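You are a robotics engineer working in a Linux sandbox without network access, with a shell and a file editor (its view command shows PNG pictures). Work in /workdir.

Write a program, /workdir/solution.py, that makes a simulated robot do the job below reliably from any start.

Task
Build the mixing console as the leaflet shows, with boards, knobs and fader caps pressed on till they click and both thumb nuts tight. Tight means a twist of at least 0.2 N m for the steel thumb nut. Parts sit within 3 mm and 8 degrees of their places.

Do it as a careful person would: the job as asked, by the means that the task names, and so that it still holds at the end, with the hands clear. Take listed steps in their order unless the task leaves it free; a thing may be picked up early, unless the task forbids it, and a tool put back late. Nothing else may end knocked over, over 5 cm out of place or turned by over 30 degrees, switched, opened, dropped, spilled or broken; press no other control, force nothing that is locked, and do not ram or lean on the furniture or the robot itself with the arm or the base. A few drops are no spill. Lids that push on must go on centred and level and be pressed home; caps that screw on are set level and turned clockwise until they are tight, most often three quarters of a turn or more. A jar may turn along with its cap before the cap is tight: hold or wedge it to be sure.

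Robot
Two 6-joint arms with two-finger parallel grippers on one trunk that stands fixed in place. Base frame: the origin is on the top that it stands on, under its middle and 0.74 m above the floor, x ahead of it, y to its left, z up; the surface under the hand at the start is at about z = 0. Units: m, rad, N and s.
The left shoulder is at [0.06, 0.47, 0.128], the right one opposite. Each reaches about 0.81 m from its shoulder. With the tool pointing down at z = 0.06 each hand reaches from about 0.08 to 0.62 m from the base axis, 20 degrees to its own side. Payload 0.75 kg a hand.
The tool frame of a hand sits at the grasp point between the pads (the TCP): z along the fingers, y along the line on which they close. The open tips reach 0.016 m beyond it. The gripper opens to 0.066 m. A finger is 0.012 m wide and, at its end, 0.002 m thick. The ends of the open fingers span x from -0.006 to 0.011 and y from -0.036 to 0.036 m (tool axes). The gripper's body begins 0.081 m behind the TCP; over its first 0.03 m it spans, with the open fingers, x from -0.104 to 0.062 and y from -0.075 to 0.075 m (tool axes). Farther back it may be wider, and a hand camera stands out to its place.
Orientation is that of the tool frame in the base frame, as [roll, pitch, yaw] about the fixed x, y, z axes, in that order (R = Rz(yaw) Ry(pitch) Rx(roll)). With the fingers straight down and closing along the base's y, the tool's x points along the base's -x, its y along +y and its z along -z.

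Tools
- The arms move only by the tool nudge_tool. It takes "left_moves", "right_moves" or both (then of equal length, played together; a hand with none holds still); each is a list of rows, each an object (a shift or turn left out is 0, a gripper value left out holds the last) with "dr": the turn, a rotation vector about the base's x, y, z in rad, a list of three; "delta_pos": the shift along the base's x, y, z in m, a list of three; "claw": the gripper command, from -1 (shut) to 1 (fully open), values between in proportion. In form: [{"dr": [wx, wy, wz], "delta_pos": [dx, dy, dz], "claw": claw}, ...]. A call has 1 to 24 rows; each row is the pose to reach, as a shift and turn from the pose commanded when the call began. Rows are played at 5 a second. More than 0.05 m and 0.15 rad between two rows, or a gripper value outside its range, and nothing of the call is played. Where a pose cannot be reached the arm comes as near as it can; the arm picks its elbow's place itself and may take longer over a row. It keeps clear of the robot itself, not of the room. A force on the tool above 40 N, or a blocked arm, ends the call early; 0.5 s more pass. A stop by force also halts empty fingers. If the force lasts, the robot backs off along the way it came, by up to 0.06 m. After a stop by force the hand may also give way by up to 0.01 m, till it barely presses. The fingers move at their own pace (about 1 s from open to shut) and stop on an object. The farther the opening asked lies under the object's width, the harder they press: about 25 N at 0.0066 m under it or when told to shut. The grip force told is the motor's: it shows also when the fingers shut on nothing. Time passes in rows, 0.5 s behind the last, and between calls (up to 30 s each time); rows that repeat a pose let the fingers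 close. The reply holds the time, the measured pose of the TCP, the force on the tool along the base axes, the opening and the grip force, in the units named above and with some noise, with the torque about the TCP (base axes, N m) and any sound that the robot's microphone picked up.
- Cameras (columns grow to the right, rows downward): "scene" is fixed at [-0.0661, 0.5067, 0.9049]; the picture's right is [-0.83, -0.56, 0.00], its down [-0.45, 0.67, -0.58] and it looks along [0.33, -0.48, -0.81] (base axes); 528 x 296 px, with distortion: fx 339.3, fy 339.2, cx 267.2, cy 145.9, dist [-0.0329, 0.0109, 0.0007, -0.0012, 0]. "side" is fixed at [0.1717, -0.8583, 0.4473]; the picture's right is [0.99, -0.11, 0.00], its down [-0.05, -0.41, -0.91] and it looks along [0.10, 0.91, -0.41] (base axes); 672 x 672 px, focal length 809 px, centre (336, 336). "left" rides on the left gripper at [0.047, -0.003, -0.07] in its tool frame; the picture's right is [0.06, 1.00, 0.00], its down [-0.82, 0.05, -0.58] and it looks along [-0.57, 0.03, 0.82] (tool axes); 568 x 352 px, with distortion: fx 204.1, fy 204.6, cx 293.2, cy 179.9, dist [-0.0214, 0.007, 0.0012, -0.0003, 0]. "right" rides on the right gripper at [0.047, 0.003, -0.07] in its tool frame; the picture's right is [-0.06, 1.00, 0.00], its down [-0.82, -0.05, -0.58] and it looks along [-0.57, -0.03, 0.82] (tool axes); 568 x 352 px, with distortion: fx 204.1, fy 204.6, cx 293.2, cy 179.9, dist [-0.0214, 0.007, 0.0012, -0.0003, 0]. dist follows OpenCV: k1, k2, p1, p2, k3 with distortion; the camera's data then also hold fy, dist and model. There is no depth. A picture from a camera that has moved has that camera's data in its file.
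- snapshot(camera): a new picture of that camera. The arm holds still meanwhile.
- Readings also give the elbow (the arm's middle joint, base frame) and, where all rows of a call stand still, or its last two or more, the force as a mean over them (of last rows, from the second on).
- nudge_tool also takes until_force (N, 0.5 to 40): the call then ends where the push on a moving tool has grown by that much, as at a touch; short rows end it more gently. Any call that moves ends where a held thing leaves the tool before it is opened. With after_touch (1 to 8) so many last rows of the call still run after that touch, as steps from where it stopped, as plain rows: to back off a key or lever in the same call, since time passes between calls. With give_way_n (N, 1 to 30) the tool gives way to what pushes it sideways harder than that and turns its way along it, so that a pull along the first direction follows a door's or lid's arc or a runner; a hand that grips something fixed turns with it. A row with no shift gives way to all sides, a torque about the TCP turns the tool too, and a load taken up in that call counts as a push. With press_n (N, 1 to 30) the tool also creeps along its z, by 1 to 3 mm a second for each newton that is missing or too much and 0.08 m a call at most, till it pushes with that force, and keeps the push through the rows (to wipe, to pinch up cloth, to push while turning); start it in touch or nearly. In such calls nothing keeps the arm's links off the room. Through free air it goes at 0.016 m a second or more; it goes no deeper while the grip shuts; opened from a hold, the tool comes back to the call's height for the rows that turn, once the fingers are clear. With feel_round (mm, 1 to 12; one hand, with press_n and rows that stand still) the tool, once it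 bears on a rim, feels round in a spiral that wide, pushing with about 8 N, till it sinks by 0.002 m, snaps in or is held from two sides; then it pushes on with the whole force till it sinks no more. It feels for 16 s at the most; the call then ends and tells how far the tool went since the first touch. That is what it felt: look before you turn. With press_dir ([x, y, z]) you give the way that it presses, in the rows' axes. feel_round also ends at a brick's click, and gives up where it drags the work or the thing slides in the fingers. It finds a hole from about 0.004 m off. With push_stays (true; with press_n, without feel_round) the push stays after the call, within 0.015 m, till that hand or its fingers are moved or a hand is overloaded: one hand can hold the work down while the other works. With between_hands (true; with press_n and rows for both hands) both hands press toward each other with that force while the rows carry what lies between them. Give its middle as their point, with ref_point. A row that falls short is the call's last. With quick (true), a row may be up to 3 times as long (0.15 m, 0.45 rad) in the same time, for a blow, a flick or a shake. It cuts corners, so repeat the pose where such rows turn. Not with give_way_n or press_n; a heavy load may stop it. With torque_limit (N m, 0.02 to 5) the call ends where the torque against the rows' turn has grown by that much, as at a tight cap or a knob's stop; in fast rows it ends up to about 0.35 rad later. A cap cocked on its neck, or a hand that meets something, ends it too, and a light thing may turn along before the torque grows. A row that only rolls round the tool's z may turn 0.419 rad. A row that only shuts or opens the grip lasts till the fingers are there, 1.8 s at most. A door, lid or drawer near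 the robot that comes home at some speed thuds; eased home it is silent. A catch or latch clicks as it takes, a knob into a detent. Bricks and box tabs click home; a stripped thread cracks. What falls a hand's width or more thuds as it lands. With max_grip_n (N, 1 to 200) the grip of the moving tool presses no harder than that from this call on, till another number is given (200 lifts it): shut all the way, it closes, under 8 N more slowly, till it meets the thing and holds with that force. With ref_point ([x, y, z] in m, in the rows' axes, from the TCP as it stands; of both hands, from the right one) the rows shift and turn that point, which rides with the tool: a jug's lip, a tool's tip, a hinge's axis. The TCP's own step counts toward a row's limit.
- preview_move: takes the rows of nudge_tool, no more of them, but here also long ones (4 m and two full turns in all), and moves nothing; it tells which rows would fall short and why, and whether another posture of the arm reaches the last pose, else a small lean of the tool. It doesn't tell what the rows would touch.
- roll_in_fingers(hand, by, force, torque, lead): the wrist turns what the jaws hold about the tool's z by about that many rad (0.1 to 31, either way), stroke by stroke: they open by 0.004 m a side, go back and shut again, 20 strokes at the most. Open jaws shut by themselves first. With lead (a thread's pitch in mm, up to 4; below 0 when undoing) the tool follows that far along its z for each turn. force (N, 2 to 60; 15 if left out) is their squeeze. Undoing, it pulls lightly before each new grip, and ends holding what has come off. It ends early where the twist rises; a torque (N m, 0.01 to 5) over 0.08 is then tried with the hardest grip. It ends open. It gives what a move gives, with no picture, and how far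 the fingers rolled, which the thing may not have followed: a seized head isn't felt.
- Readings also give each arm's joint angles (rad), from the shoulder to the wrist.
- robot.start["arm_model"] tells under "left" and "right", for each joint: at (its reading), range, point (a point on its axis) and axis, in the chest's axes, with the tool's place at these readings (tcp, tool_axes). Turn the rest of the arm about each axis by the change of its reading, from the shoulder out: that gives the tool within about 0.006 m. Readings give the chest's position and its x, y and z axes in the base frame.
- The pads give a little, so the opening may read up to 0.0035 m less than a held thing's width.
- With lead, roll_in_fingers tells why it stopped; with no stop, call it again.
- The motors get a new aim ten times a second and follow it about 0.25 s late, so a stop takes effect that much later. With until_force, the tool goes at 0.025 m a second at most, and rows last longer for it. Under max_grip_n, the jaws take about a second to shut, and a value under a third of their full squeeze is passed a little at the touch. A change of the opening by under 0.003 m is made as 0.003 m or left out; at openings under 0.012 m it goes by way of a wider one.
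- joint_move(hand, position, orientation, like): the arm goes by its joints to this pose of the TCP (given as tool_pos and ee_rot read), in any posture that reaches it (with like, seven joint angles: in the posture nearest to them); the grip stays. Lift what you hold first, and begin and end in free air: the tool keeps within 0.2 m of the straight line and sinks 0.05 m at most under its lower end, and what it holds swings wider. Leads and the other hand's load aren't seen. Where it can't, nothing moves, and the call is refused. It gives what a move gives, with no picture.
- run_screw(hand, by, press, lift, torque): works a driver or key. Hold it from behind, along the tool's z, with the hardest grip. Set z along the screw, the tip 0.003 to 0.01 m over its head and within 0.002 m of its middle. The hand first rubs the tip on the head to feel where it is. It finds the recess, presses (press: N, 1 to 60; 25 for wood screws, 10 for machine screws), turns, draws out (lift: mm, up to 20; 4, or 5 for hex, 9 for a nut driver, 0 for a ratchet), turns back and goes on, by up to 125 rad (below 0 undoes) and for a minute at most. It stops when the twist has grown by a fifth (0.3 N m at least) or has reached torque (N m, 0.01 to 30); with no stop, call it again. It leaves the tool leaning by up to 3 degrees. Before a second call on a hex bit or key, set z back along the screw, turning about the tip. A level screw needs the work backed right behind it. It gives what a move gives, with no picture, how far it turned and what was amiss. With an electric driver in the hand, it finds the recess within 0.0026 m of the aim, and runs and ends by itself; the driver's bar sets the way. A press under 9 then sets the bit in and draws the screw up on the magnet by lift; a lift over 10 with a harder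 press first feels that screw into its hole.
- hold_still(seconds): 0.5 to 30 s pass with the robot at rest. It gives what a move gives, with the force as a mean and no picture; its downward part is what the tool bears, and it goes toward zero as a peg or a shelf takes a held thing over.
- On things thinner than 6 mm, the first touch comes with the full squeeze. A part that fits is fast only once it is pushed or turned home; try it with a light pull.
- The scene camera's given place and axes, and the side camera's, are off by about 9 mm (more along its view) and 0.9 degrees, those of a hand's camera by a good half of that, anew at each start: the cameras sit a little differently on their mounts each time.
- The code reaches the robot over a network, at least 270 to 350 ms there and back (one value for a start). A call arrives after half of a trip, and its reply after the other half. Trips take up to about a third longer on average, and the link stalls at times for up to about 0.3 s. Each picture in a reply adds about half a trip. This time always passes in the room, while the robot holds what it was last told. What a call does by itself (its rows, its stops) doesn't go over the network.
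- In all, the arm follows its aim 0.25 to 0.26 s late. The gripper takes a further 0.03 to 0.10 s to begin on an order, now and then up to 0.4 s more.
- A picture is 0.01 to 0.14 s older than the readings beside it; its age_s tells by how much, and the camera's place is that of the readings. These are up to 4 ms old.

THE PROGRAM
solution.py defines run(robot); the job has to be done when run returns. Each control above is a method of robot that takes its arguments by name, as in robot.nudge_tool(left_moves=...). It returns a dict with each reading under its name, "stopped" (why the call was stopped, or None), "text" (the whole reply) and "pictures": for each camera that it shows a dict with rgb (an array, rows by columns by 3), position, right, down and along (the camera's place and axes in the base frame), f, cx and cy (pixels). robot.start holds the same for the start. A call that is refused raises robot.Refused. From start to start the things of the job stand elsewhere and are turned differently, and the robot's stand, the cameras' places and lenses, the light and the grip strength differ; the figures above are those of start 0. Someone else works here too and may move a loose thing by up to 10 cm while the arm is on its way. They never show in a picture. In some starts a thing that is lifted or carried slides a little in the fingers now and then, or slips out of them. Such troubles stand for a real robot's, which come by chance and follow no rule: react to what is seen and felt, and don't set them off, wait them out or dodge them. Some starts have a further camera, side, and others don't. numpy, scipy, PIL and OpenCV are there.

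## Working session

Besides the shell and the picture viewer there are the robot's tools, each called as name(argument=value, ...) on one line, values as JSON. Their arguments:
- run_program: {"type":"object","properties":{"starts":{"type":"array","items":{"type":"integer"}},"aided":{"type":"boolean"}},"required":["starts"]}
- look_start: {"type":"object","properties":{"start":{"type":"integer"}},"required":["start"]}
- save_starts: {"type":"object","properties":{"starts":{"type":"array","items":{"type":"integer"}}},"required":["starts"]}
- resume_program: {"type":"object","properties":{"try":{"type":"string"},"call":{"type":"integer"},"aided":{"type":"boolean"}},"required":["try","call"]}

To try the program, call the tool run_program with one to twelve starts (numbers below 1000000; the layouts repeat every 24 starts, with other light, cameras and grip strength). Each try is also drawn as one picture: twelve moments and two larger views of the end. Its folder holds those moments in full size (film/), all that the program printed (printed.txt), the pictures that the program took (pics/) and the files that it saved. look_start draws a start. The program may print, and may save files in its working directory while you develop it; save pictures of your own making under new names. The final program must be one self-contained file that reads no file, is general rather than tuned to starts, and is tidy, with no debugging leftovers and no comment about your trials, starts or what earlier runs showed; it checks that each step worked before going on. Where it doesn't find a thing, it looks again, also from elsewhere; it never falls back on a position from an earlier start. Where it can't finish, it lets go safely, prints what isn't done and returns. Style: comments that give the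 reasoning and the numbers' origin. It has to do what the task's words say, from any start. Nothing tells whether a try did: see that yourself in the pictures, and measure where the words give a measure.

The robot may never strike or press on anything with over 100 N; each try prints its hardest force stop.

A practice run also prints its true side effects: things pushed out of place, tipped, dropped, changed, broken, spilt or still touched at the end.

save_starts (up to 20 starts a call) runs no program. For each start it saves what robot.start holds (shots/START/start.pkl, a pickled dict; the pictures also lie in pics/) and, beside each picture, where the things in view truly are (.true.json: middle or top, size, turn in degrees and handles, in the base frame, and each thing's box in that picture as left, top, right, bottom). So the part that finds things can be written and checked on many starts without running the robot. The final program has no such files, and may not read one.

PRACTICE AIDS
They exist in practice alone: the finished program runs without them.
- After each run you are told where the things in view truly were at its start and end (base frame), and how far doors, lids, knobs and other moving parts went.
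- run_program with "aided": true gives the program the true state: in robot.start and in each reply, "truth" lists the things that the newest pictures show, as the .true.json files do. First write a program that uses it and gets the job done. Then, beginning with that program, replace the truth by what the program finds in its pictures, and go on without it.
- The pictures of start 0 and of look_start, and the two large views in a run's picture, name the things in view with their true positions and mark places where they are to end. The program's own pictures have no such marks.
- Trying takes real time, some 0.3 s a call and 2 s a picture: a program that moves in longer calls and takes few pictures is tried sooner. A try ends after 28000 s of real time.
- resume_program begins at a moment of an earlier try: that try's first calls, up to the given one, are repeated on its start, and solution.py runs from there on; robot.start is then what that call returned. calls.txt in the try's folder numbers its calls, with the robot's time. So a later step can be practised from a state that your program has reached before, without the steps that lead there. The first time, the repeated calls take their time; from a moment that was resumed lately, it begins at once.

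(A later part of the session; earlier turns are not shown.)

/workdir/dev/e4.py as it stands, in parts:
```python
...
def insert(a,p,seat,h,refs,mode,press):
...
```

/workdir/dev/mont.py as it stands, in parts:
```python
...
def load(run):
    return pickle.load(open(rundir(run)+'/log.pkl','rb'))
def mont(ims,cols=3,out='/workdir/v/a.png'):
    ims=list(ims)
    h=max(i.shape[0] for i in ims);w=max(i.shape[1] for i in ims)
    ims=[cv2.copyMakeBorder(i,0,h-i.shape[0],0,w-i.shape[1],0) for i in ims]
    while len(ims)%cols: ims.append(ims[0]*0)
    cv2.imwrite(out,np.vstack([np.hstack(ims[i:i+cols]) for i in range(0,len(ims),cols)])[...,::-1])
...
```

```bash
cd /workdir && cat src/h_motion.py src/i_sight.py dev/dbg.py
```

```text
# ---------------------------------------------------------------------------
# Moving an arm. Goals are true poses; they are turned into the readings that
# they should give, and the rows ask for the difference from the last reading.
# ---------------------------------------------------------------------------

# The hand cameras' nominal mounts, from the robot's description.
MOUNTS = {"left": twist(np.array([-0.4894, -0.4620, 1.4603, 0.0472, -0.0028, -0.0701])),
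          "right": twist(np.array([-0.4686, -0.4978, 1.5754, 0.0472, 0.0028, -0.0701]))}
DOWN = np.diag([-1.0, 1.0, -1.0])  # fingers down, camera on the robot's side
FULL_OPENING, TIP = 0.066, 0.0165  # the tips reach this far beyond the TCP
# Friction: a joint follows only once its aim is this far (rad) to either side.
SLACK = np.array([3, 16, 7.5, 4.5, 4, 3]) * 1e-3


class Setback(Exception):
    """A step didn't work, and has to be begun again."""


class Link:
    """Makes the robot's calls, and hands each reply to both arms."""

    def __init__(self, robot):
        self.robot, self.arms = robot, []

    def call(self, name, **arguments):
        try:
            reply = getattr(self.robot, name)(**arguments)
        except self.robot.Refused as refusal:
            raise Setback(f"{name} was refused: {refusal}")
        if "time_s" in reply:
            for arm in self.arms:
                arm.take_reply(reply)
        return reply


class Arm:
    def __init__(self, link, belief, hand):
        self.link, self.hand, start = link, hand, link.robot.start
        self.shoulder = np.add(start["arm_model"][hand]["point"][1], start["chest position"])
        self.base = Node(belief, pose(self.shoulder + 2 * MM * UP), spread([0.35, 0.35, 0.05], [4, 4, 1.5]))
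        self.joints = Joints(belief, self.base)
        self.tool = Flex(belief, self.joints)
        self.camera = Node(belief, MOUNTS[hand], spread(0.4, [3, 3, 7]), self.tool)
        self.slack = np.zeros(6)  # where each joint's aim lies within SLACK
        self.picture_offsets = []
        link.arms.append(self)
        self.take_reply(start)

    # Readings

    def take_reply(self, reply):
        axes = Rotation.from_euler("xyz", reply[f"{self.hand}_ee_rot"]).as_matrix()
        self.take_reading(pose(reply[f"{self.hand}_tool_pos"] - self.shoulder, axes))
        self.opening = reply[f"{self.hand}_opening"]
        self.force = np.array(reply[f"{self.hand}_force"])

    def take_reading(self, reading):
        """Finds the joint angles for a read pose, which is finer than the angles as read."""
        before, self.reading, angles = self.joints.frame, reading, backward(reading)
        if angles is not None:
            self.joints.turn_to(angles)
        moved = twist_of(inverse(before) @ self.joints.frame)
        if norm(moved) > 0.003:
            self.tool.fade(norm(moved[3:]) + 0.1 * norm(moved[:3]))

    def take_picture(self, picture):
        """The arm creeps between calls, so its pose is read anew from the camera's place.

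        That place differs from the arm's own readings by a small steady offset.
        """
        axes = Rotation.from_matrix(np.array([picture["right"], picture["down"], picture["along"]]).T)
        read = pose(picture["position"] - self.shoulder, axes.as_matrix()) @ inverse(MOUNTS[self.hand])
        self.picture_offsets.append(step_between(read, self.reading))
        self.take_reading(stepped(read, np.median(self.picture_offsets, axis=0)))
        self.tool.fade(0)
        return View(picture)

    # Reach

    def angles_for(self, goal):
        """The joint readings at which the tool truly is at goal, or None."""
        angles = backward(inverse(self.base.frame) @ goal @ inverse(self.tool.frame))
        return None if angles is None else angles - self.joints.errors

    def margin(self, goal):
        """How far (rad) the joints stay from their ends and from a straight elbow or wrist."""
        angles = self.angles_for(goal)
        if angles is None:
            return -1.0
        return min((angles - JOINT_LOW).min(), (JOINT_HIGH - angles).min(), angles[2] - 0.45, angles[4] - 0.3)

    # Moves

    def play(self, readings, opening=None, **options):
        """One call, with a row for each of the poses that the tool is to read."""
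        before, rows = self.joints.readings, []
        for reading in readings:
            step = step_between(self.reading, reading)
            rows.append({"dr": step[:3].tolist(), "delta_pos": step[3:].tolist()})
        if opening is not None:
            rows[0]["claw"] = float(np.clip(2 * opening / FULL_OPENING - 1, -1, 1))
        reply = self.link.call("nudge_tool", **{f"{self.hand}_moves": rows}, **options)
        aim, moved = backward(readings[-1]), self.joints.readings - before
        if aim is None or reply["stopped"]:
            self.slack = np.zeros(6)
        else:
            slack = np.clip(self.slack + aim - self.joints.readings, -SLACK, SLACK)
            sliding = np.minimum(np.abs(moved) / 0.008, 1) ** 2
            self.slack = slack + sliding * (0.8 * np.sign(moved) * SLACK - slack)
        return reply

    def rows_to(self, goal, pace, boost=0.0):
        """Readings along a straight way to goal; boost takes up that share of the slack."""
        start, end = self.joints.readings, self.angles_for(goal)
        if end is None:
            raise Setback(f"a pose is out of the {self.hand} arm's reach")
        end = end + boost * (np.clip((end - start) / 0.003, -1, 1) * SLACK - self.slack)
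        shift = forward(end)[0][:3, 3] - self.reading[:3, 3]
        count = max(1, int(np.ceil(norm(shift) / pace)))
        while True:
            # Turning as the joints would keeps the wrist's roll within its range.
            rows = [pose(self.reading[:3, 3] + share * shift, forward(start + share * (end - start))[0][:3, :3])
                    for share in np.linspace(0, 1, count + 1)]
            widest = max(norm(step_between(a, b)[:3]) for a, b in zip(rows, rows[1:]))
            if widest < 0.14:
                return rows[1:]
            count = int(np.ceil(count * widest / 0.135))

    def move(self, goal, pace=0.03, rest=1, boost=0.0, opening=None):
        """Goes straight to goal at pace metres a row, then rests for some rows."""
        for _ in range(8):
            rows = self.rows_to(goal, pace, boost)
            last = len(rows) <= 20  # less than half a turn fits into one call
            reply = self.play(rows + rows[-1:] * rest if last else rows[:20], opening)
            if reply["stopped"]:
                raise Setback(f"the {self.hand} arm stopped: {reply['stopped']}")
            if last:
                return reply
        raise Setback(f"the {self.hand} arm doesn't get on")

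    def settle(self, goal, sideways=0.6 * MM, upright=2 * MM, angle=1.0 * DEG, tries=8):
        """Corrects the tool's pose till it is that near to goal."""
        for _ in range(tries):
            miss = step_between(self.tool.pose, goal)
            if norm(miss[3:5]) < sideways and abs(miss[5]) < upright and norm(miss[:3]) < angle:
                return True
            self.move(goal, pace=0.01, boost=0.7)
            note("  settle", miss * U, "->", step_between(self.tool.pose, goal) * U)  #DEV
        return False

    def set_opening(self, opening, **options):
        return self.play([self.reading] * 2, opening, **options)


# ---------------------------------------------------------------------------
# Keeping track of the parts.
# ---------------------------------------------------------------------------

MAT = (115, 140, 122)


class Part(Node):
    def __init__(self, belief, kind, shape, colour=None):
        super().__init__(belief, np.eye(4), np.zeros((6, 6)))
        self.kind, self.shape, self.colour = kind, shape, colour
        self.name = f"{colour} {kind}" if colour else kind
        self.found = False


class Sight:
    def __init__(self, link, belief):
        self.link, self.belief = link, belief
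        self.parts = [Part(belief, "case", case_shape()), Part(belief, "plate", plate_shape()),
                      Part(belief, "meter", meter_shape())]
        for name, colour in COLOURS.items():
            self.parts += [Part(belief, "board", board_shape(colour), name),
                           Part(belief, "cap", cap_shape(colour), name), Part(belief, "knob", knob_shape())]
        self.parts += [Part(belief, "nut", nut_shape()) for _ in STUDS]

    def check_mount(self, arm, view):
        """Finds how the camera sits on the hand from where it sees the fingers."""
        frame, covariance = self.belief.expect(arm.tool, arm.camera)

        def make_trace(tool):
            return finger_trace(view, tool, arm.opening)

        start = search(view, make_trace, frame, covariance)
        fit = fit_edges(view, make_trace, start, frame, covariance + spread(0.1, 0.3), (12, 6, 3))
        note("mount", arm.hand, fit.share, fit.count)  #DEV
        if fit.share > 0.6:
            self.belief.learn(arm.tool, arm.camera, fit)
        return fit.share > 0.6

    def snap(self, arm):
        return arm.take_picture(self.link.call("snapshot", camera=arm.hand)["pictures"][arm.hand])

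    def look(self, arm, parts):
        view = self.snap(arm)
        hide_fingers(view, inverse(arm.camera.frame), arm.opening)
        fits = [self.track(arm, view, part) for part in parts]
        show(view, fits, parts)  #DEV
        return fits

    def neighbours(self, arm, part, frame):
        """The other parts that may hide a part or lie behind it, in the camera's frame."""
        camera, middle, result = inverse(arm.camera.pose), apply(frame, part.shape.centre), []
        for other in self.parts:
            if other.found and other is not part:
                seen = camera @ other.pose
                centre = apply(seen, other.shape.centre)
                apart = norm(centre / norm(centre) - middle / norm(middle))
                if apart < 1.2 * (other.shape.radius / norm(centre) + part.shape.radius / norm(middle)):
                    result.append((other.shape, seen))
        return result

    def track(self, arm, view, part):
        frame, covariance = self.belief.expect(part, arm.camera)
        others = self.neighbours(arm, part, frame)

        def make_trace(guess):
            return trace(view, part.shape, guess, others, MAT)

        start = search(view, make_trace, frame, covariance)
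        fit = fit_edges(view, make_trace, start, frame, 2 * covariance + spread(0.3, 0.5), (6, 3))
        fit.moved = twist_of(inverse(frame) @ fit.frame)  #DEV
        if fit.share > 0.6 and fit.count >= 12:
            self.belief.learn(part, arm.camera, fit)
        return fit


# ---- development helpers ----
import os, pickle, time, traceback, io, sys, json
np.set_printoptions(precision=1, suppress=True, linewidth=220)
cv2.setNumThreads(1)
U = np.r_[[1 / DEG] * 3, [1e3] * 3]
class DBG: n = 0; truth = None; t = 0; log = []
def note(*a):
    print(f"[{DBG.n} {DBG.t:.0f}s]", *[round(float(x), 2) if isinstance(x, (float, np.floating)) else x for x in a], file=open("notes.txt", "a"))
def show(view, fits, parts, sc=2):
    im = cv2.resize(view.rgb, None, fx=sc, fy=sc, interpolation=cv2.INTER_CUBIC)
    for f in fits:
        if not hasattr(f, 'dev'): continue
        px, ac = f.dev['edges'].locate(view, f.frame)
        for p, m in zip(px, f.dev['matched']): cv2.circle(im, tuple(int(v) for v in np.rint(((p + .5) * sc - .5) * 8)), 7, (0, 255, 255) if m else (255, 0, 255), -1, cv2.LINE_AA, 3)
    os.makedirs('ov', exist_ok=True); cv2.imwrite(f'ov/{DBG.n}.jpg', im[..., ::-1])
    note('  look', *[f"{p.name} {f.share:.2f}/{f.count} {f.moved * U};" for f, p in zip(fits, parts) if f.count])
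class Spy:
    def __init__(s, robot): s.r = robot; s.start = robot.start; s.Refused = robot.Refused; DBG.truth = robot.start.get('truth')
    def __getattr__(s, name):
        def f(**k):
            r = getattr(s.r, name)(**k); DBG.n += 1; DBG.t = r.get('time_s', DBG.t)
            if r.get('truth'): DBG.truth = r['truth']
            with open('log.pk', 'ab') as o: pickle.dump((DBG.n, name, k, r), o)
            return r
        return f
def kind_of(n):
    for k, v in (('case', 'case'), ('face', 'plate'), ('board', 'board'), ('meter', 'meter'), ('cap', 'cap'), ('knob', 'knob'), ('nut', 'nut')):
        if k in n: return v, (n.split()[0] if v in ('board', 'cap') else None)
def true_pose(t):
    T = pose([t['centre'][0], t['centre'][1], t['foot_top_z'][0]], yaw=t['yaw'] * DEG)
    return T @ pose([0, -.0015, 0]) if 'case' in t['name'] else T
def check(part, tag=''):
    if not DBG.truth: return
    c = apply(part.pose, part.shape.centre + ([0, .0015, 0] if part.kind == 'case' else 0))
    T = [t for t in DBG.truth if kind_of(t['name']) == (part.kind, part.colour)]
    if not T: return
    t = min(T, key=lambda t: norm(t['centre'] - c))
    note('  CHECK', tag, part.name, 'est', c * 1e3, 'true-est', (t['centre'] - c) * 1e3, 'yaw', yaw_of(part.pose) / DEG, t['yaw'], 'tilt', tilt_of(part.pose) / DEG, t['tilt'], t['foot_top_z'])
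def said(r):
    keys = ('time_s', 'left_', 'right_', 'chest', 'left joints', 'right joints')
    note('  SAID', r['stopped'], '|', ' / '.join(l for l in r['text'].split('\n') if l and not l.startswith(keys))[:600], {k: v for k, v in r.items() if not k.startswith(keys) and k not in ('text', 'pictures', 'truth', 'stopped')})
```

```bash
cd /workdir && cat dev/e4.py dev/mont.py dev/ov.py dev/lib.py dev/fric1.py
```

```text
class X: pass
def setup(robot):
    robot=Spy(robot); X.link=Link(robot); X.belief=Belief(); X.arms={h:Arm(X.link,X.belief,h) for h in HANDS}; X.sight=S=Sight(X.link,X.belief)
    for t in robot.start['truth']:
        p=[p for p in S.parts if (p.kind,p.colour)==kind_of(t['name']) and not p.found][0]; p.found=True
        p.reset(true_pose(t),spread([.05,.05,1],[1,1,.1]))
    for h,a in X.arms.items():
        S.check_mount(a,a.take_picture(robot.start['pictures'][h]))
    X.case=part('case'); X.plate=part('plate')
    park(X.arms['left'])
    for h,sg in (('right',-1),('left',1)):
        a=X.arms[h]
        for yaw,op in ((0,.04),(-sg*1.2,.066)):
            a.move(pose(X.case.pose[:3,3]+[0,sg*.07,.15],turn(UP*yaw)@DOWN),opening=op,rest=3)
            v=S.snap(a); S.check_mount(a,v); hide_fingers(v,inverse(a.camera.frame),a.opening); show(v,[S.track(a,v,X.case)],[X.case])
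        park(a)
def part(name,i=0): return [p for p in X.sight.parts if p.name==name][i]
def park(a): a.move(pose([.25,np.sign(a.shoulder[1])*.33,.2],DOWN))
def grip(x,y,tip,yaw,lean=0): return pose(np.array([x,y,tip])*MM,turn(UP*yaw*DEG)@DOWN@turn([0,lean*DEG,0]))@pose(-UP*TIP)
def near(p,r=.12): return [o for o in X.sight.parts if o.found and o is not p and o.parent is None and norm(o.pose[:2,3]-p.pose[:2,3])<r+o.shape.radius and o.kind in('board','case','plate')]
def high(T,z=.13): return raised(T,z-T[2,3])
def pick(a,p,g,width,lift=.04):
    S=X.sight; note('PICK',p.name,a.hand,a.margin(p.pose@g))
    a.move(high(p.pose@g,.11),opening=.066); S.look(a,near(p)+[p])
    a.move(raised(p.pose@g,.04),boost=.7); S.look(a,near(p)+[p])
    a.move(raised(p.pose@g,.012),boost=.7,pace=.01,opening=min(.066,width+.016))
    a.settle(p.pose@g,.001,.0015); S.look(a,[p]); check(p,'before')
    r=a.set_opening(0); said(r); note('opening',a.opening*1e3,r[a.hand+'_finger_force'])
    p.hang_on(a.tool); A=adjoint(inverse(p.frame)@pose(UP*TIP)); p.loosen(A@spread([2,3,2],[1,1,.7])@A.T)
    S.look(a,[p]); check(p,'shut'); note('inhand',twist_of(p.frame@g)*U)
    a.move(raised(a.tool.pose,lift),pace=.01,boost=.7); p.loosen(A@spread([6,4,1] if p.kind=='plate' else [1,3,1],[.5,.3,.5])@A.T)
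    S.look(a,[p]); check(p,'lifted'); note('inhand',twist_of(p.frame@g)*U,a.force,a.opening*1e3)
def carry(a,p,seat,h,refs):
    S=X.sight; goal=lambda z:raised(seat(),z)@inverse(p.frame); A=adjoint(inverse(p.frame)@pose(UP*TIP))
    note('CARRY',a.margin(goal(0)),a.margin(high(goal(0),.11)))
    a.move(high(a.tool.pose,.12)); a.move(high(goal(0),.11)); p.loosen(A@spread([.5,1,.5],[.3,.2,.3])@A.T); S.look(a,refs+[p]); check(p,'over')
    a.move(goal(h+.012),boost=.7,pace=.01); S.look(a,refs+[p])
    a.settle(goal(h)); S.look(a,refs+[p]); a.settle(goal(h),.0005,.0025,.6*DEG); state(a,p,seat,'hover'); return goal
def state(a,p,seat,tag):
    note(tag,'part-seat',twist_of(inverse(seat())@p.pose)*U,'F',a.force,'op',a.opening*1e3); check(p,tag)
def let_go(a,p,seat,refs,parent):
    p.hang_on(parent); said(a.set_opening(min(.066,a.opening+.014))); state(a,p,seat,'open'); p.loosen(spread(2,1.5))
    a.move(raised(a.tool.pose,.04),boost=.7,pace=.01); a.set_opening(.066); X.sight.look(a,refs+[p]); state(a,p,seat,'after'); a.move(high(a.tool.pose,.11))
def insert(a,p,seat,h,refs,mode,press):
    goal=carry(a,p,seat,h,refs)
    if mode=='steps':
        for z in np.r_[np.arange(h-.004,0,-.004),0,-.002]:
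            said(a.move(goal(z),boost=.7)); state(a,p,seat,'step')
    elif mode=='touch':
        said(a.play(a.rows_to(goal(-.004),.003),until_force=6)); state(a,p,seat,'touch')
    elif mode=='feel':
        said(a.play([a.reading]*10,press_n=max(press,8),feel_round=4)); state(a,p,seat,'feel')
    elif mode=='press':
        said(a.play([a.reading]*10,press_n=4)); state(a,p,seat,'light')
    X.sight.look(a,refs+[p]); state(a,p,seat,'seen')
    if press:
        said(a.play([a.reading]*12,press_n=press)); state(a,p,seat,'pressed'); X.sight.look(a,refs+[p]); state(a,p,seat,'seen')
def do_board(c,mode):
    R=X.arms['right']; p=part(c+' board'); seat=lambda:X.case.pose@pose(np.array([LANES[c],BOARD_Y,BOARD_LEVEL])*MM)
    pick(R,p,grip(0,2,4.5,90),.012); insert(R,p,seat,.014,[X.case],mode,25); let_go(R,p,seat,[X.case],X.case); return p
def do_cap(c,mode):
    R=X.arms['right']; b=part(c+' board'); p=part(c+' cap'); seat=lambda:b.pose@pose(np.array([0,LEVER_Y,20])*MM)
    pick(R,p,grip(0,0,4,90),.014); insert(R,p,seat,.015,[X.case,b],mode,20); let_go(R,p,seat,[X.case,b],b)
def run(robot):
    s=int(os.getcwd().split('start')[-1]); setup(robot); R=X.arms['right']; L=X.arms['left']
    def tr(f,*a):
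        try: f(*a)
        except Setback as e:
            note('SETBACK',e)
            for a in X.arms.values():
                a.set_opening(.05); a.move(high(a.tool.pose,.11))
                for p in X.sight.parts:
                    if p.parent is a.tool: p.hang_on(None); p.found=False
    def meter(mode):
        p=part('meter'); seat=lambda:X.case.pose@pose(np.array([0,METER_Y,FLOOR])*MM)
        pick(R,p,grip(0,0,10,90,-20),.048); insert(R,p,seat,.011,[X.case],mode,0); let_go(R,p,seat,[X.case],X.case)
    def plate(side,tip):
        p=X.plate; seat=lambda:X.case.pose@pose(UP*.025)
        pick(L,p,grip(side*103,side*18,tip,90),.010,.07); insert(L,p,seat,.03,[X.case],'steps',0); let_go(L,p,seat,[X.case],X.case); park(L)
    def nut(mode):
        p=part('nut',1); seat=lambda:pose(apply(X.case.pose,np.array([100,-58,27])*MM),yaw=yaw_of(X.case.pose)); refs=[X.case]+([X.plate] if X.plate.parent else [])
        p.frame=pose(p.frame[:3,3],yaw=yaw_of(X.case.pose))
        pick(R,p,grip(0,0,5,90),.026); insert(R,p,seat,.026,refs,mode,0)
        for i in range(2):
            said(X.link.call('roll_in_fingers',hand='right',by=20,lead=1,torque=.3)); check(p); note(R.tool.pose[:3,3]*1e3,R.joints.readings,R.opening)
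        let_go(R,p,seat,refs,X.case)
    if s==2: tr(meter,'steps'); tr(do_board,'blue','steps'); tr(do_board,'green','feel'); tr(do_cap,'blue','steps'); tr(do_cap,'green','feel')
    if s==3: tr(do_board,'blue','touch'); tr(do_board,'green','press'); tr(do_cap,'blue','touch'); tr(do_cap,'green','press')
    if s==20: tr(plate,-1,18); tr(nut,'steps')
    if s==0: tr(plate,-1,7); tr(nut,'feel')
import pickle,cv2,sys,numpy as np,glob
def rundir(run):
    a=str(run).split('.')
    return glob.glob(f'/workdir/runs/{int(a[0]):03d}_'+('start'+a[1] if len(a)>1 else '*'))[0]
def load(run):
    return pickle.load(open(rundir(run)+'/log.pkl','rb'))
def mont(ims,cols=3,out='/workdir/v/a.png'):
    ims=list(ims)
    h=max(i.shape[0] for i in ims);w=max(i.shape[1] for i in ims)
    ims=[cv2.copyMakeBorder(i,0,h-i.shape[0],0,w-i.shape[1],0) for i in ims]
    while len(ims)%cols: ims.append(ims[0]*0)
    cv2.imwrite(out,np.vstack([np.hstack(ims[i:i+cols]) for i in range(0,len(ims),cols)])[...,::-1])
if __name__=='__main__':
    L=load(sys.argv[1]); idx=eval(sys.argv[2]); cols=int(sys.argv[3]); sc=float(sys.argv[4]); rot=len(sys.argv)>5
    ims=[]
    for i in idx:
        im=cv2.resize(L['pics'][i]['rgb'],None,fx=sc,fy=sc,interpolation=cv2.INTER_CUBIC)
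        if rot: im=im[::-1,::-1].copy()
        cv2.putText(im,f"{i} {L['pics'][i]['tag']}",(5,15),0,.5,(255,0,255)); ims.append(im)
    mont(ims,cols)
def calls(run):
    out=[]
    with open(rundir(run)+'/log.pk','rb') as f:
        while True:
            try: out.append(pickle.load(f))
            except Exception: return out
from mont import *
ims=[]
sc=float(sys.argv[2])
for a in sys.argv[3:]:
    run,idx=a.split(':')
    for i in idx.split(','):
        im=cv2.imread(f'{rundir(run)}/ov/{i}.jpg')
        if im is None: print('no',i); continue
        im=cv2.resize(im[...,::-1],None,fx=sc/2,fy=sc/2,interpolation=cv2.INTER_AREA); cv2.putText(im,f'{run}:{i}',(5,15),0,.5,(255,0,255)); ims.append(im)
mont(ims,int(sys.argv[1]))
import os
os.environ["OMP_NUM_THREADS"]=os.environ["OPENBLAS_NUM_THREADS"]="1"
import sys,glob,os,pickle
sys.path.insert(0,'/workdir/dev')
from mont import *
for f in sorted(glob.glob('/workdir/src/[a-y]_*.py')): exec(compile(open(f).read(),f,'exec'))
np.set_printoptions(precision=3,suppress=True,linewidth=200)
from scipy.optimize import least_squares
def campose(p):
    R=np.array([p['right'],p['down'],p['along']]).T; u,_,v=np.linalg.svd(R); return pose(p['position'],u@v)
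def toolpose(r,h): return pose(r[h+'_tool_pos'],Rotation.from_euler('xyz',r[h+'_ee_rot']).as_matrix())
SH={'left':np.array([.06,.47,.128]),'right':np.array([.06,-.47,.128])}
U=np.r_[[1/DEG]*3,[1e3]*3]
from lib import *
def series(run,h):
    prev=None; S=[]
    for n,name,k,r in calls(run):
        if 'time_s' not in r: continue
        T=toolpose(r,h); T[:3,3]-=SH[h]
        if prev is not None and (h+'_moves' in k or k.get('hand')==h):
            plain=name=='nudge_tool' and len(k)==1 and not r['stopped']
            row=k[h+'_moves'][-1] if name=='nudge_tool' else dict(dr=[0,0,0],delta_pos=[0,0,0])
            q0=backward(prev); qa=backward(stepped(prev,np.r_[row['dr'],row['delta_pos']])); q1=backward(T)
            if qa is not None and q0 is not None and q1 is not None:
              J=forward(q1)[1]; tau=J.T@np.r_[T[:3,:3].T@r[h+'_ft_torque'],T[:3,:3].T@r[h+'_force']]
              S.append(dict(n=n,plain=plain,c=qa-q0,m=q1-q0,q=q1,tau=tau,F=np.array(r[h+'_force']),t=r['time_s'],rows=len(k.get(h+'_moves',[]))))
        prev=T
    return S
if __name__=='__main__':
    e=np.zeros(6); np.set_printoptions(formatter={'float':lambda x:f'{x:5.1f}'})
    for d in series(sys.argv[1],sys.argv[2]):
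        if np.abs(d['c']).max()>.2: e*=0; print(d['n'],'big',np.sign(d['m'])); continue
        e+=d['c']-d['m']
        if int(sys.argv[3])<=d['n']<=int(sys.argv[4]): print(d['n'],int(d['plain']),d['c']*1e3,d['m']*1e3,e*1e3,d['tau'][:3])
        if d['n']>int(sys.argv[4]): break
```

View /workdir/start0/pics/000_scene.png

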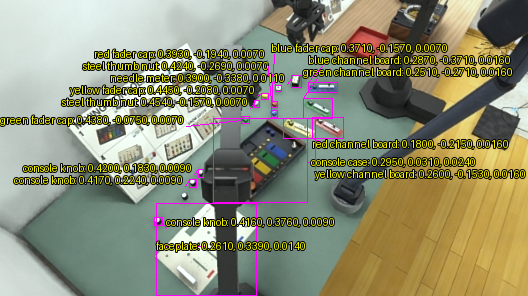

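View /workdir/start0/pics/000_side.png

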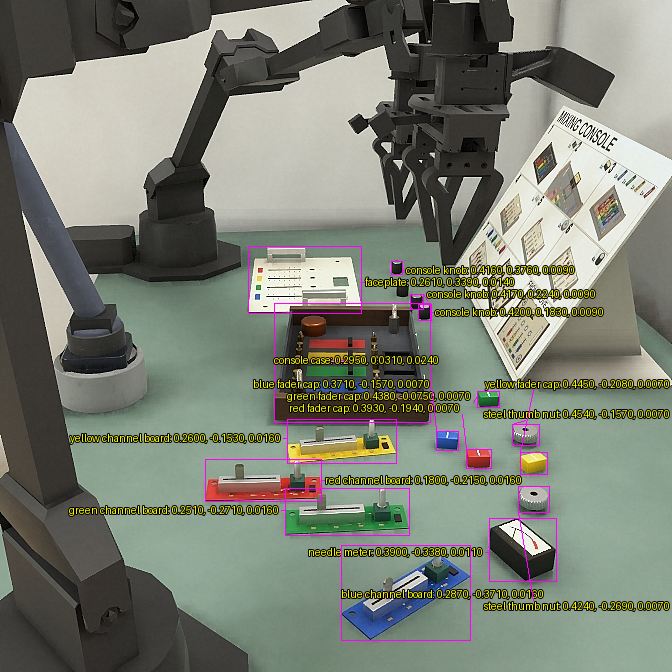

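```bash
cd /workdir && cat lay.py truth_tab.py; ls shots shots/0 shots/0/pics runs runs/008_start2 | head -120; cat shots/0/pics/*scene.true.json | head -80
```

```text
import json,glob,pickle,cv2,numpy as np
from scipy.spatial.transform import Rotation as Ro
ims=[]
col={'red':(0,0,255),'yel':(0,200,220),'gre':(0,160,0),'blu':(255,0,0)}
for s in range(24):
    d=pickle.load(open(f'shots/{s}/start.pkl','rb'))
    T={}
    for f in glob.glob(f'shots/{s}/pics/*.true.json'):
        for t in json.load(open(f))['things']:
            T[(t['name'],tuple(t['centre']))]=t
    im=np.full((300,500,3),255,np.uint8)
    P=lambda x,y:(int(250-y*450),int(290-x*450))
    for t in T.values():
        a=np.radians(t['yaw']);R=np.array([[np.cos(a),-np.sin(a)],[np.sin(a),np.cos(a)]])
        pts=[P(*(np.array(t['centre'][:2])+R@(np.array(t['size'][:2])*k/2))) for k in np.array([[1,1],[1,-1],[-1,-1],[-1,1]])]
        cv2.polylines(im,[np.array(pts)],True,col.get(t['name'][:3],(0,0,0)),1)
    for y in (.47,-.47,0): cv2.circle(im,P(.06 if y else 0,y),8,(128,128,128),-1)
    cv2.putText(im,str(s),(5,20),0,.6,(0,0,0)); cv2.rectangle(im,(0,0),(499,299),(0,0,0))
    ims.append(im)
    out=[]
    for h in ('left','right'):
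        p=d['pictures'][h];R=Ro.from_euler('xyz',d[h+'_ee_rot']).as_matrix()
        out+=[np.round(R.T@(p['position']-d[h+'_tool_pos']),4),np.round(R.T@p['along'],3),np.round(R.T@p['right'],3),p['cx'],p['cy']]
    print(s,len(T),*out)
cv2.imwrite('v/lay.png',np.vstack([np.hstack(ims[i:i+4]) for i in range(0,24,4)]))
import json,glob,pickle
for s in range(24):
    d=pickle.load(open(f'shots/{s}/start.pkl','rb'))
    T={}
    for f in glob.glob(f'shots/{s}/pics/*.true.json'):
        for t in json.load(open(f))['things']:
            T[(t['name'],tuple(t['centre']))]=t
    print('==',s,list(d['pictures']),d['left_tool_pos'],d['right_tool_pos'],d['chest position'],d['chest axes'][0], d['pictures']['scene']['position'],d['pictures']['scene']['f'],d['pictures']['left']['f'],d['pictures']['left']['rgb'].shape)
    for k in sorted(T):
        t=T[k];print('   ',t['name'],t['centre'],t['size'],t['yaw'])
runs:
004_start0
005_start0
006_start2
006_start20
006_start3
006_start7
007_start2
007_start20
008_start0
008_start2
008_start20
008_start3

runs/008_start2:
calls.txt
film
film.png
log.pk
ov
pics
printed.txt
solution.py

shots:
0
1
10
11
119
12
13
14
15
16
17
18
19
2
20
21
22
23
24
25
3
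37
4
45
47
5
6
7
71
8
9
95

shots/0:
pics
start.pkl

shots/0/pics:
000_left.json
000_left.png
000_left.true.json
000_right.json
000_right.png
000_right.true.json
000_scene.json
000_scene.png
000_scene.true.json
000_side.json
000_side.png
000_side.true.json
{"time_s": 0.0, "things": [{"name": "console case", "centre": [0.295, 0.031, 0.024], "size": [0.266, 0.168, 0.048], "yaw": -97.0, "tilt": 0, "foot_top_z": [0.0, 0.048], "box": [213, 118, 307, 202]}, {"name": "needle meter", "centre": [0.39, -0.338, 0.011], "size": [0.048, 0.03, 0.021], "yaw": -68.0, "tilt": 0, "foot_top_z": [0.0, 0.021], "box": [291, 75, 301, 87]}, {"name": "faceplate", "centre": [0.261, 0.339, 0.014], "size": [0.24, 0.165, 0.027], "yaw": -94.0, "tilt": 0, "foot_top_z": [0.0, 0.027], "handles": [[0.239, 0.444, 0.022], [0.282, 0.235, 0.022]], "box": [156, 203, 256, 295]}, {"name": "red channel board", "centre": [0.18, -0.215, 0.016], "size": [0.034, 0.108, 0.032], "yaw": -94.0, "tilt": 0, "foot_top_z": [0.0, 0.032], "box": [312, 117, 343, 138]}, {"name": "yellow channel board", "centre": [0.26, -0.153, 0.016], "size": [0.034, 0.108, 0.032], "yaw": -86.0, "tilt": 0, "foot_top_z": [0.0, 0.032], "box": [283, 118, 315, 138]}, {"name": "green channel board", "centre": [0.251, -0.271, 0.016], "size": [0.034, 0.108, 0.032], "yaw": -92.0, "tilt": 0, "foot_top_z": [0.0, 0.032], "box": [303, 98, 332, 118]}, {"name": "blue channel board", "centre": [0.287, -0.371, 0.016], "size": [0.034, 0.108, 0.032], "yaw": -57.0, "tilt": 0, "foot_top_z": [0.0, 0.032], "box": [308, 82, 337, 92]}, {"name": "steel thumb nut", "centre": [0.454, -0.157, 0.007], "size": [0.026, 0.026, 0.014], "yaw": -115.0, "tilt": 0, "foot_top_z": [0.0, 0.014], "box": [254, 100, 259, 107]}, {"name": "steel thumb nut", "centre": [0.424, -0.269, 0.007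], "size": [0.026, 0.026, 0.014], "yaw": -77.0, "tilt": 0, "foot_top_z": [0.0, 0.014], "box": [275, 85, 281, 91]}, {"name": "red fader cap", "centre": [0.393, -0.194, 0.007], "size": [0.014, 0.022, 0.013], "yaw": -95.0, "tilt": 0, "foot_top_z": [0.0, 0.013], "box": [271, 101, 277, 107]}, {"name": "console knob", "centre": [0.42, 0.183, 0.009], "size": [0.018, 0.018, 0.017], "yaw": -91.0, "tilt": 0, "foot_top_z": [0.0, 0.017], "box": [198, 169, 203, 177]}, {"name": "yellow fader cap", "centre": [0.445, -0.208, 0.007], "size": [0.014, 0.022, 0.013], "yaw": -75.0, "tilt": 0, "foot_top_z": [0.0, 0.013], "box": [261, 93, 268, 99]}, {"name": "console knob", "centre": [0.416, 0.376, 0.009], "size": [0.018, 0.018, 0.017], "yaw": -76.0, "tilt": 0, "foot_top_z": [0.0, 0.017], "box": [154, 217, 162, 225]}, {"name": "green fader cap", "centre": [0.438, -0.075, 0.007], "size": [0.014, 0.022, 0.013], "yaw": -92.0, "tilt": 0, "foot_top_z": [0.0, 0.013], "box": [241, 116, 249, 123]}, {"name": "console knob", "centre": [0.417, 0.224, 0.009], "size": [0.018, 0.018, 0.017], "yaw": -103.0, "tilt": 0, "foot_top_z": [0.0, 0.017], "box": [189, 179, 196, 187]}, {"name": "blue fader cap", "centre": [0.371, -0.157, 0.007], "size": [0.014, 0.022, 0.013], "yaw": -106.0, "tilt": 0, "foot_top_z": [0.0, 0.013], "box": [271, 110, 277, 117]}]}
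```

View /workdir/v/lay.png

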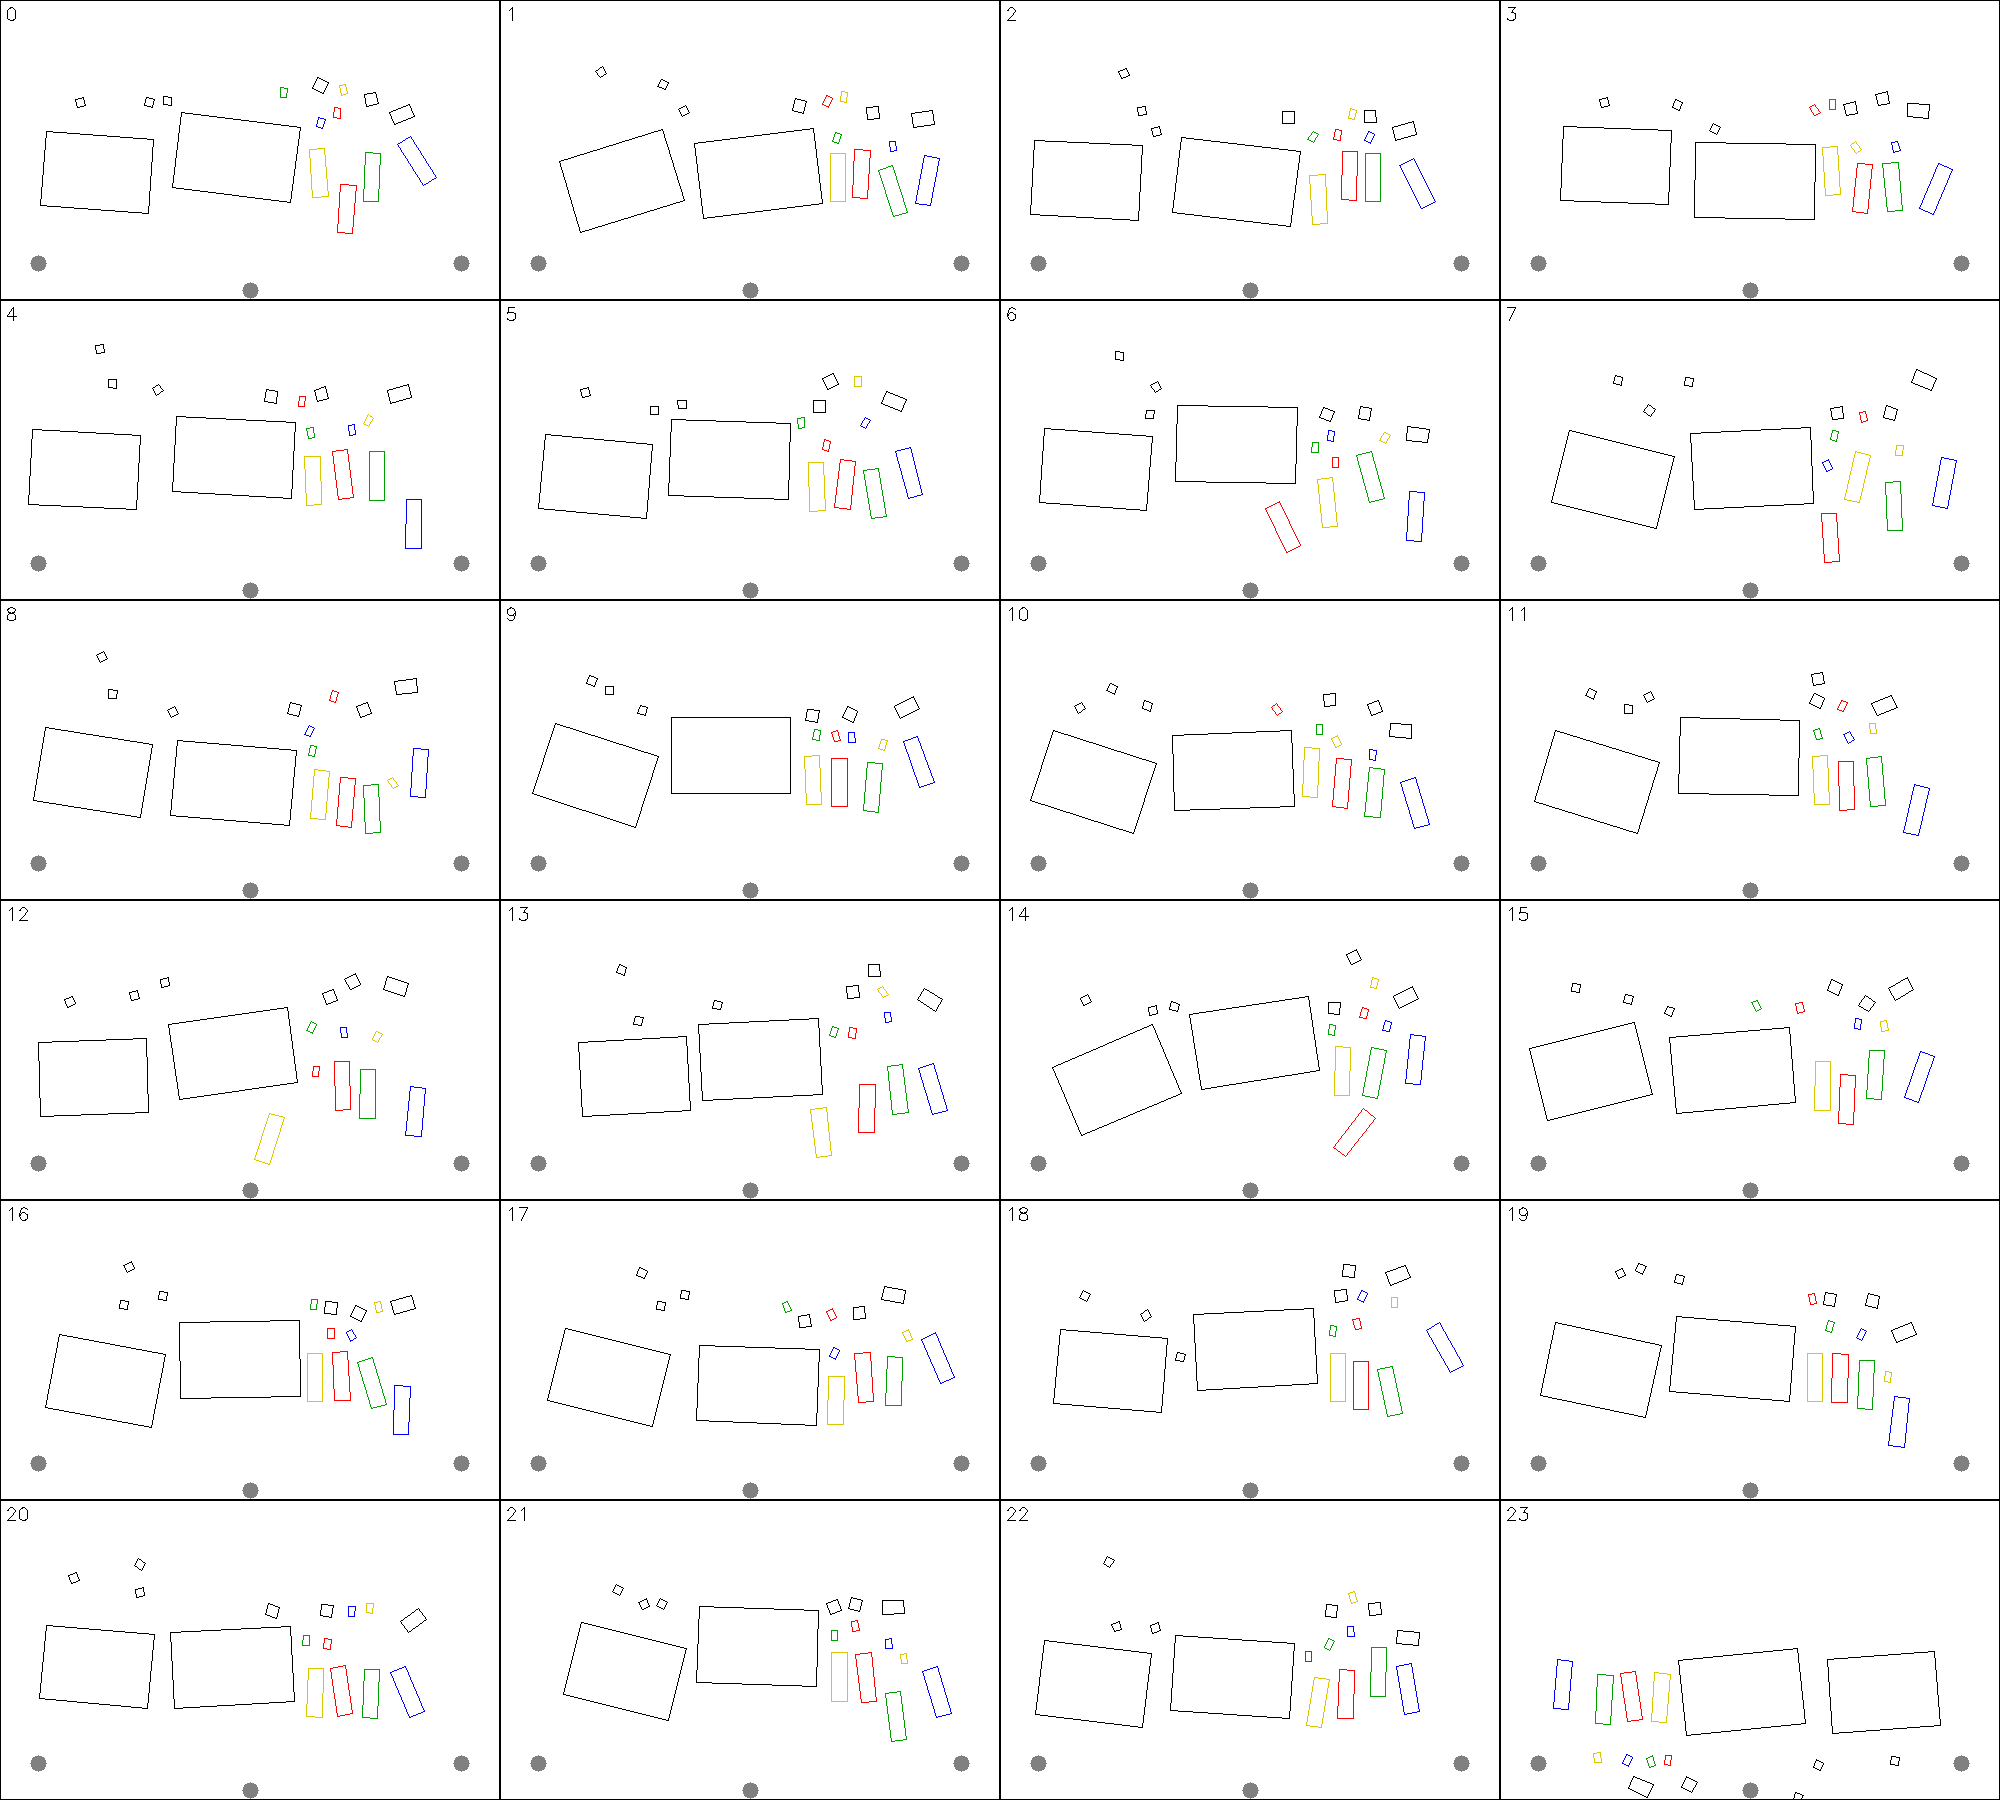

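```bash
cd /workdir && python3 - <<'E'
import sys; sys.path.insert(0,'dev')
from lib import *
ims=[]
for s in (1,2,5,9,14,23):
    d=pickle.load(open(f'shots/{s}/start.pkl','rb'))
    print(s,list(d['pictures']),[d['pictures'][k]['rgb'].shape for k in d['pictures']],d['left_tool_pos'],d['right_tool_pos'],d['pictures']['scene']['position'])
    for k in ('scene','left','right'):
        im=cv2.resize(d['pictures'][k]['rgb'],(560,340)); ims.append(im)
mont(ims,3)
print(d['arm_model'])
E
```

```text
1 ['scene', 'right', 'left', 'side'] [(296, 528, 3), (352, 568, 3), (352, 568, 3), (672, 672, 3)] [0.3532, 0.0262, 0.2131] [0.278, -0.3133, 0.3433] [ 0.621 -0.647  0.688]
2 ['scene', 'right', 'left', 'side'] [(296, 528, 3), (352, 568, 3), (352, 568, 3), (672, 672, 3)] [0.29, 0.0129, 0.2146] [0.3619, -0.2838, 0.2551] [-0.285  0.497  0.787]
5 ['scene', 'right', 'left', 'side'] [(296, 528, 3), (352, 568, 3), (352, 568, 3), (672, 672, 3)] [0.352, 0.0427, 0.2136] [0.2989, -0.19, 0.26] [-0.359 -0.459  0.627]
9 ['scene', 'right', 'left', 'side'] [(296, 528, 3), (352, 568, 3), (352, 568, 3), (672, 672, 3)] [0.2895, 0.0207, 0.2138] [0.3827, -0.2729, 0.251] [ 0.183 -0.652  0.795]
14 ['scene', 'right', 'left', 'side'] [(296, 528, 3), (352, 568, 3), (352, 568, 3), (672, 672, 3)] [0.2902, 0.0065, 0.2142] [0.2981, -0.2933, 0.2761] [ 0.57  -0.356  0.928]
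23 ['scene', 'right', 'left', 'side'] [(296, 528, 3), (352, 568, 3), (352, 568, 3), (672, 672, 3)] [0.2733, 0.3618, 0.3136] [0.396, -0.4698, 0.2048] [ 0.371 -0.098  1.096]
{'left': {'at': [0.47019, -0.35238, 0.0, 1.64183, -0.0014, 1.85947, 0.46792], 'range': [[-3.05433, 3.05433], [-1.81514, 1.22173], [0.0, 0.0], [0.03491, 3.10669], [-3.05433, 3.05433], [-1.8326, 2.19911], [-3.05433, 3.05433]], 'point': [[0.06, 0.47, -0.048], [0.06, 0.47, 0.0], [0.06, 0.47, 0.0], [0.0175, 0.4916, 0.3022], [0.1888, 0.4045, 0.3577], [0.2744, 0.361, 0.3855], [0.2738, 0.3615, 0.2807]], 'axis': [[0.0, 0.0, -1.0], [0.453, 0.8915, 0.0], [0.0, 0.0, 0.0], [0.453, 0.8915, 0.0], [-0.8564, 0.4352, -0.2777], [0.4527, 0.8917, 0.0013], [0.0059, -0.0045, 1.0]], 'slides': [False, False, False, False, False, False, False], 'tcp': [0.2733, 0.3619, 0.1857], 'tool_axes': [[-1.0, 0.0011, 0.0051], [0.0011, 1.0, 0.0045], [-0.0051, 0.0045, -1.0]]}, 'right': {'at': [0.00157, -0.06807, 0.0, 1.72875, -0.00122, 1.49069, -0.00349], 'range': [[-3.05433, 3.05433], [-1.81514, 1.22173], [0.0, 0.0], [0.03491, 3.10669], [-3.05433, 3.05433], [-1.8326, 2.19911], [-3.05433, 3.05433]], 'point': [[0.06, -0.47, -0.048], [0.06, -0.47, 0.0], [0.06, -0.47, 0.0], [0.099, -0.4699, 0.3034], [0.2982, -0.4696, 0.2854], [0.3978, -0.4695, 0.2764], [0.3968, -0.4696, 0.1717]], 'axis': [[0.0, 0.0, 1.0], [-0.0015, 1.0, 0.0], [0.0, 0.0, 0.0], [-0.0015, 1.0, 0.0], [0.996, 0.0015, -0.0898], [-0.0016, 1.0, -0.0012], [-0.0098, -0.0013, -1.0]], 'slides': [False, False, False, False, False, False, False], 'tcp': [0.3959, -0.4697, 0.0767], 'tool_axes': [[-1.0, -0.0043, 0.009], [-0.0043, 1.0, -0.0012], [-0.009, -0.0013, -1.0]]}}
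```

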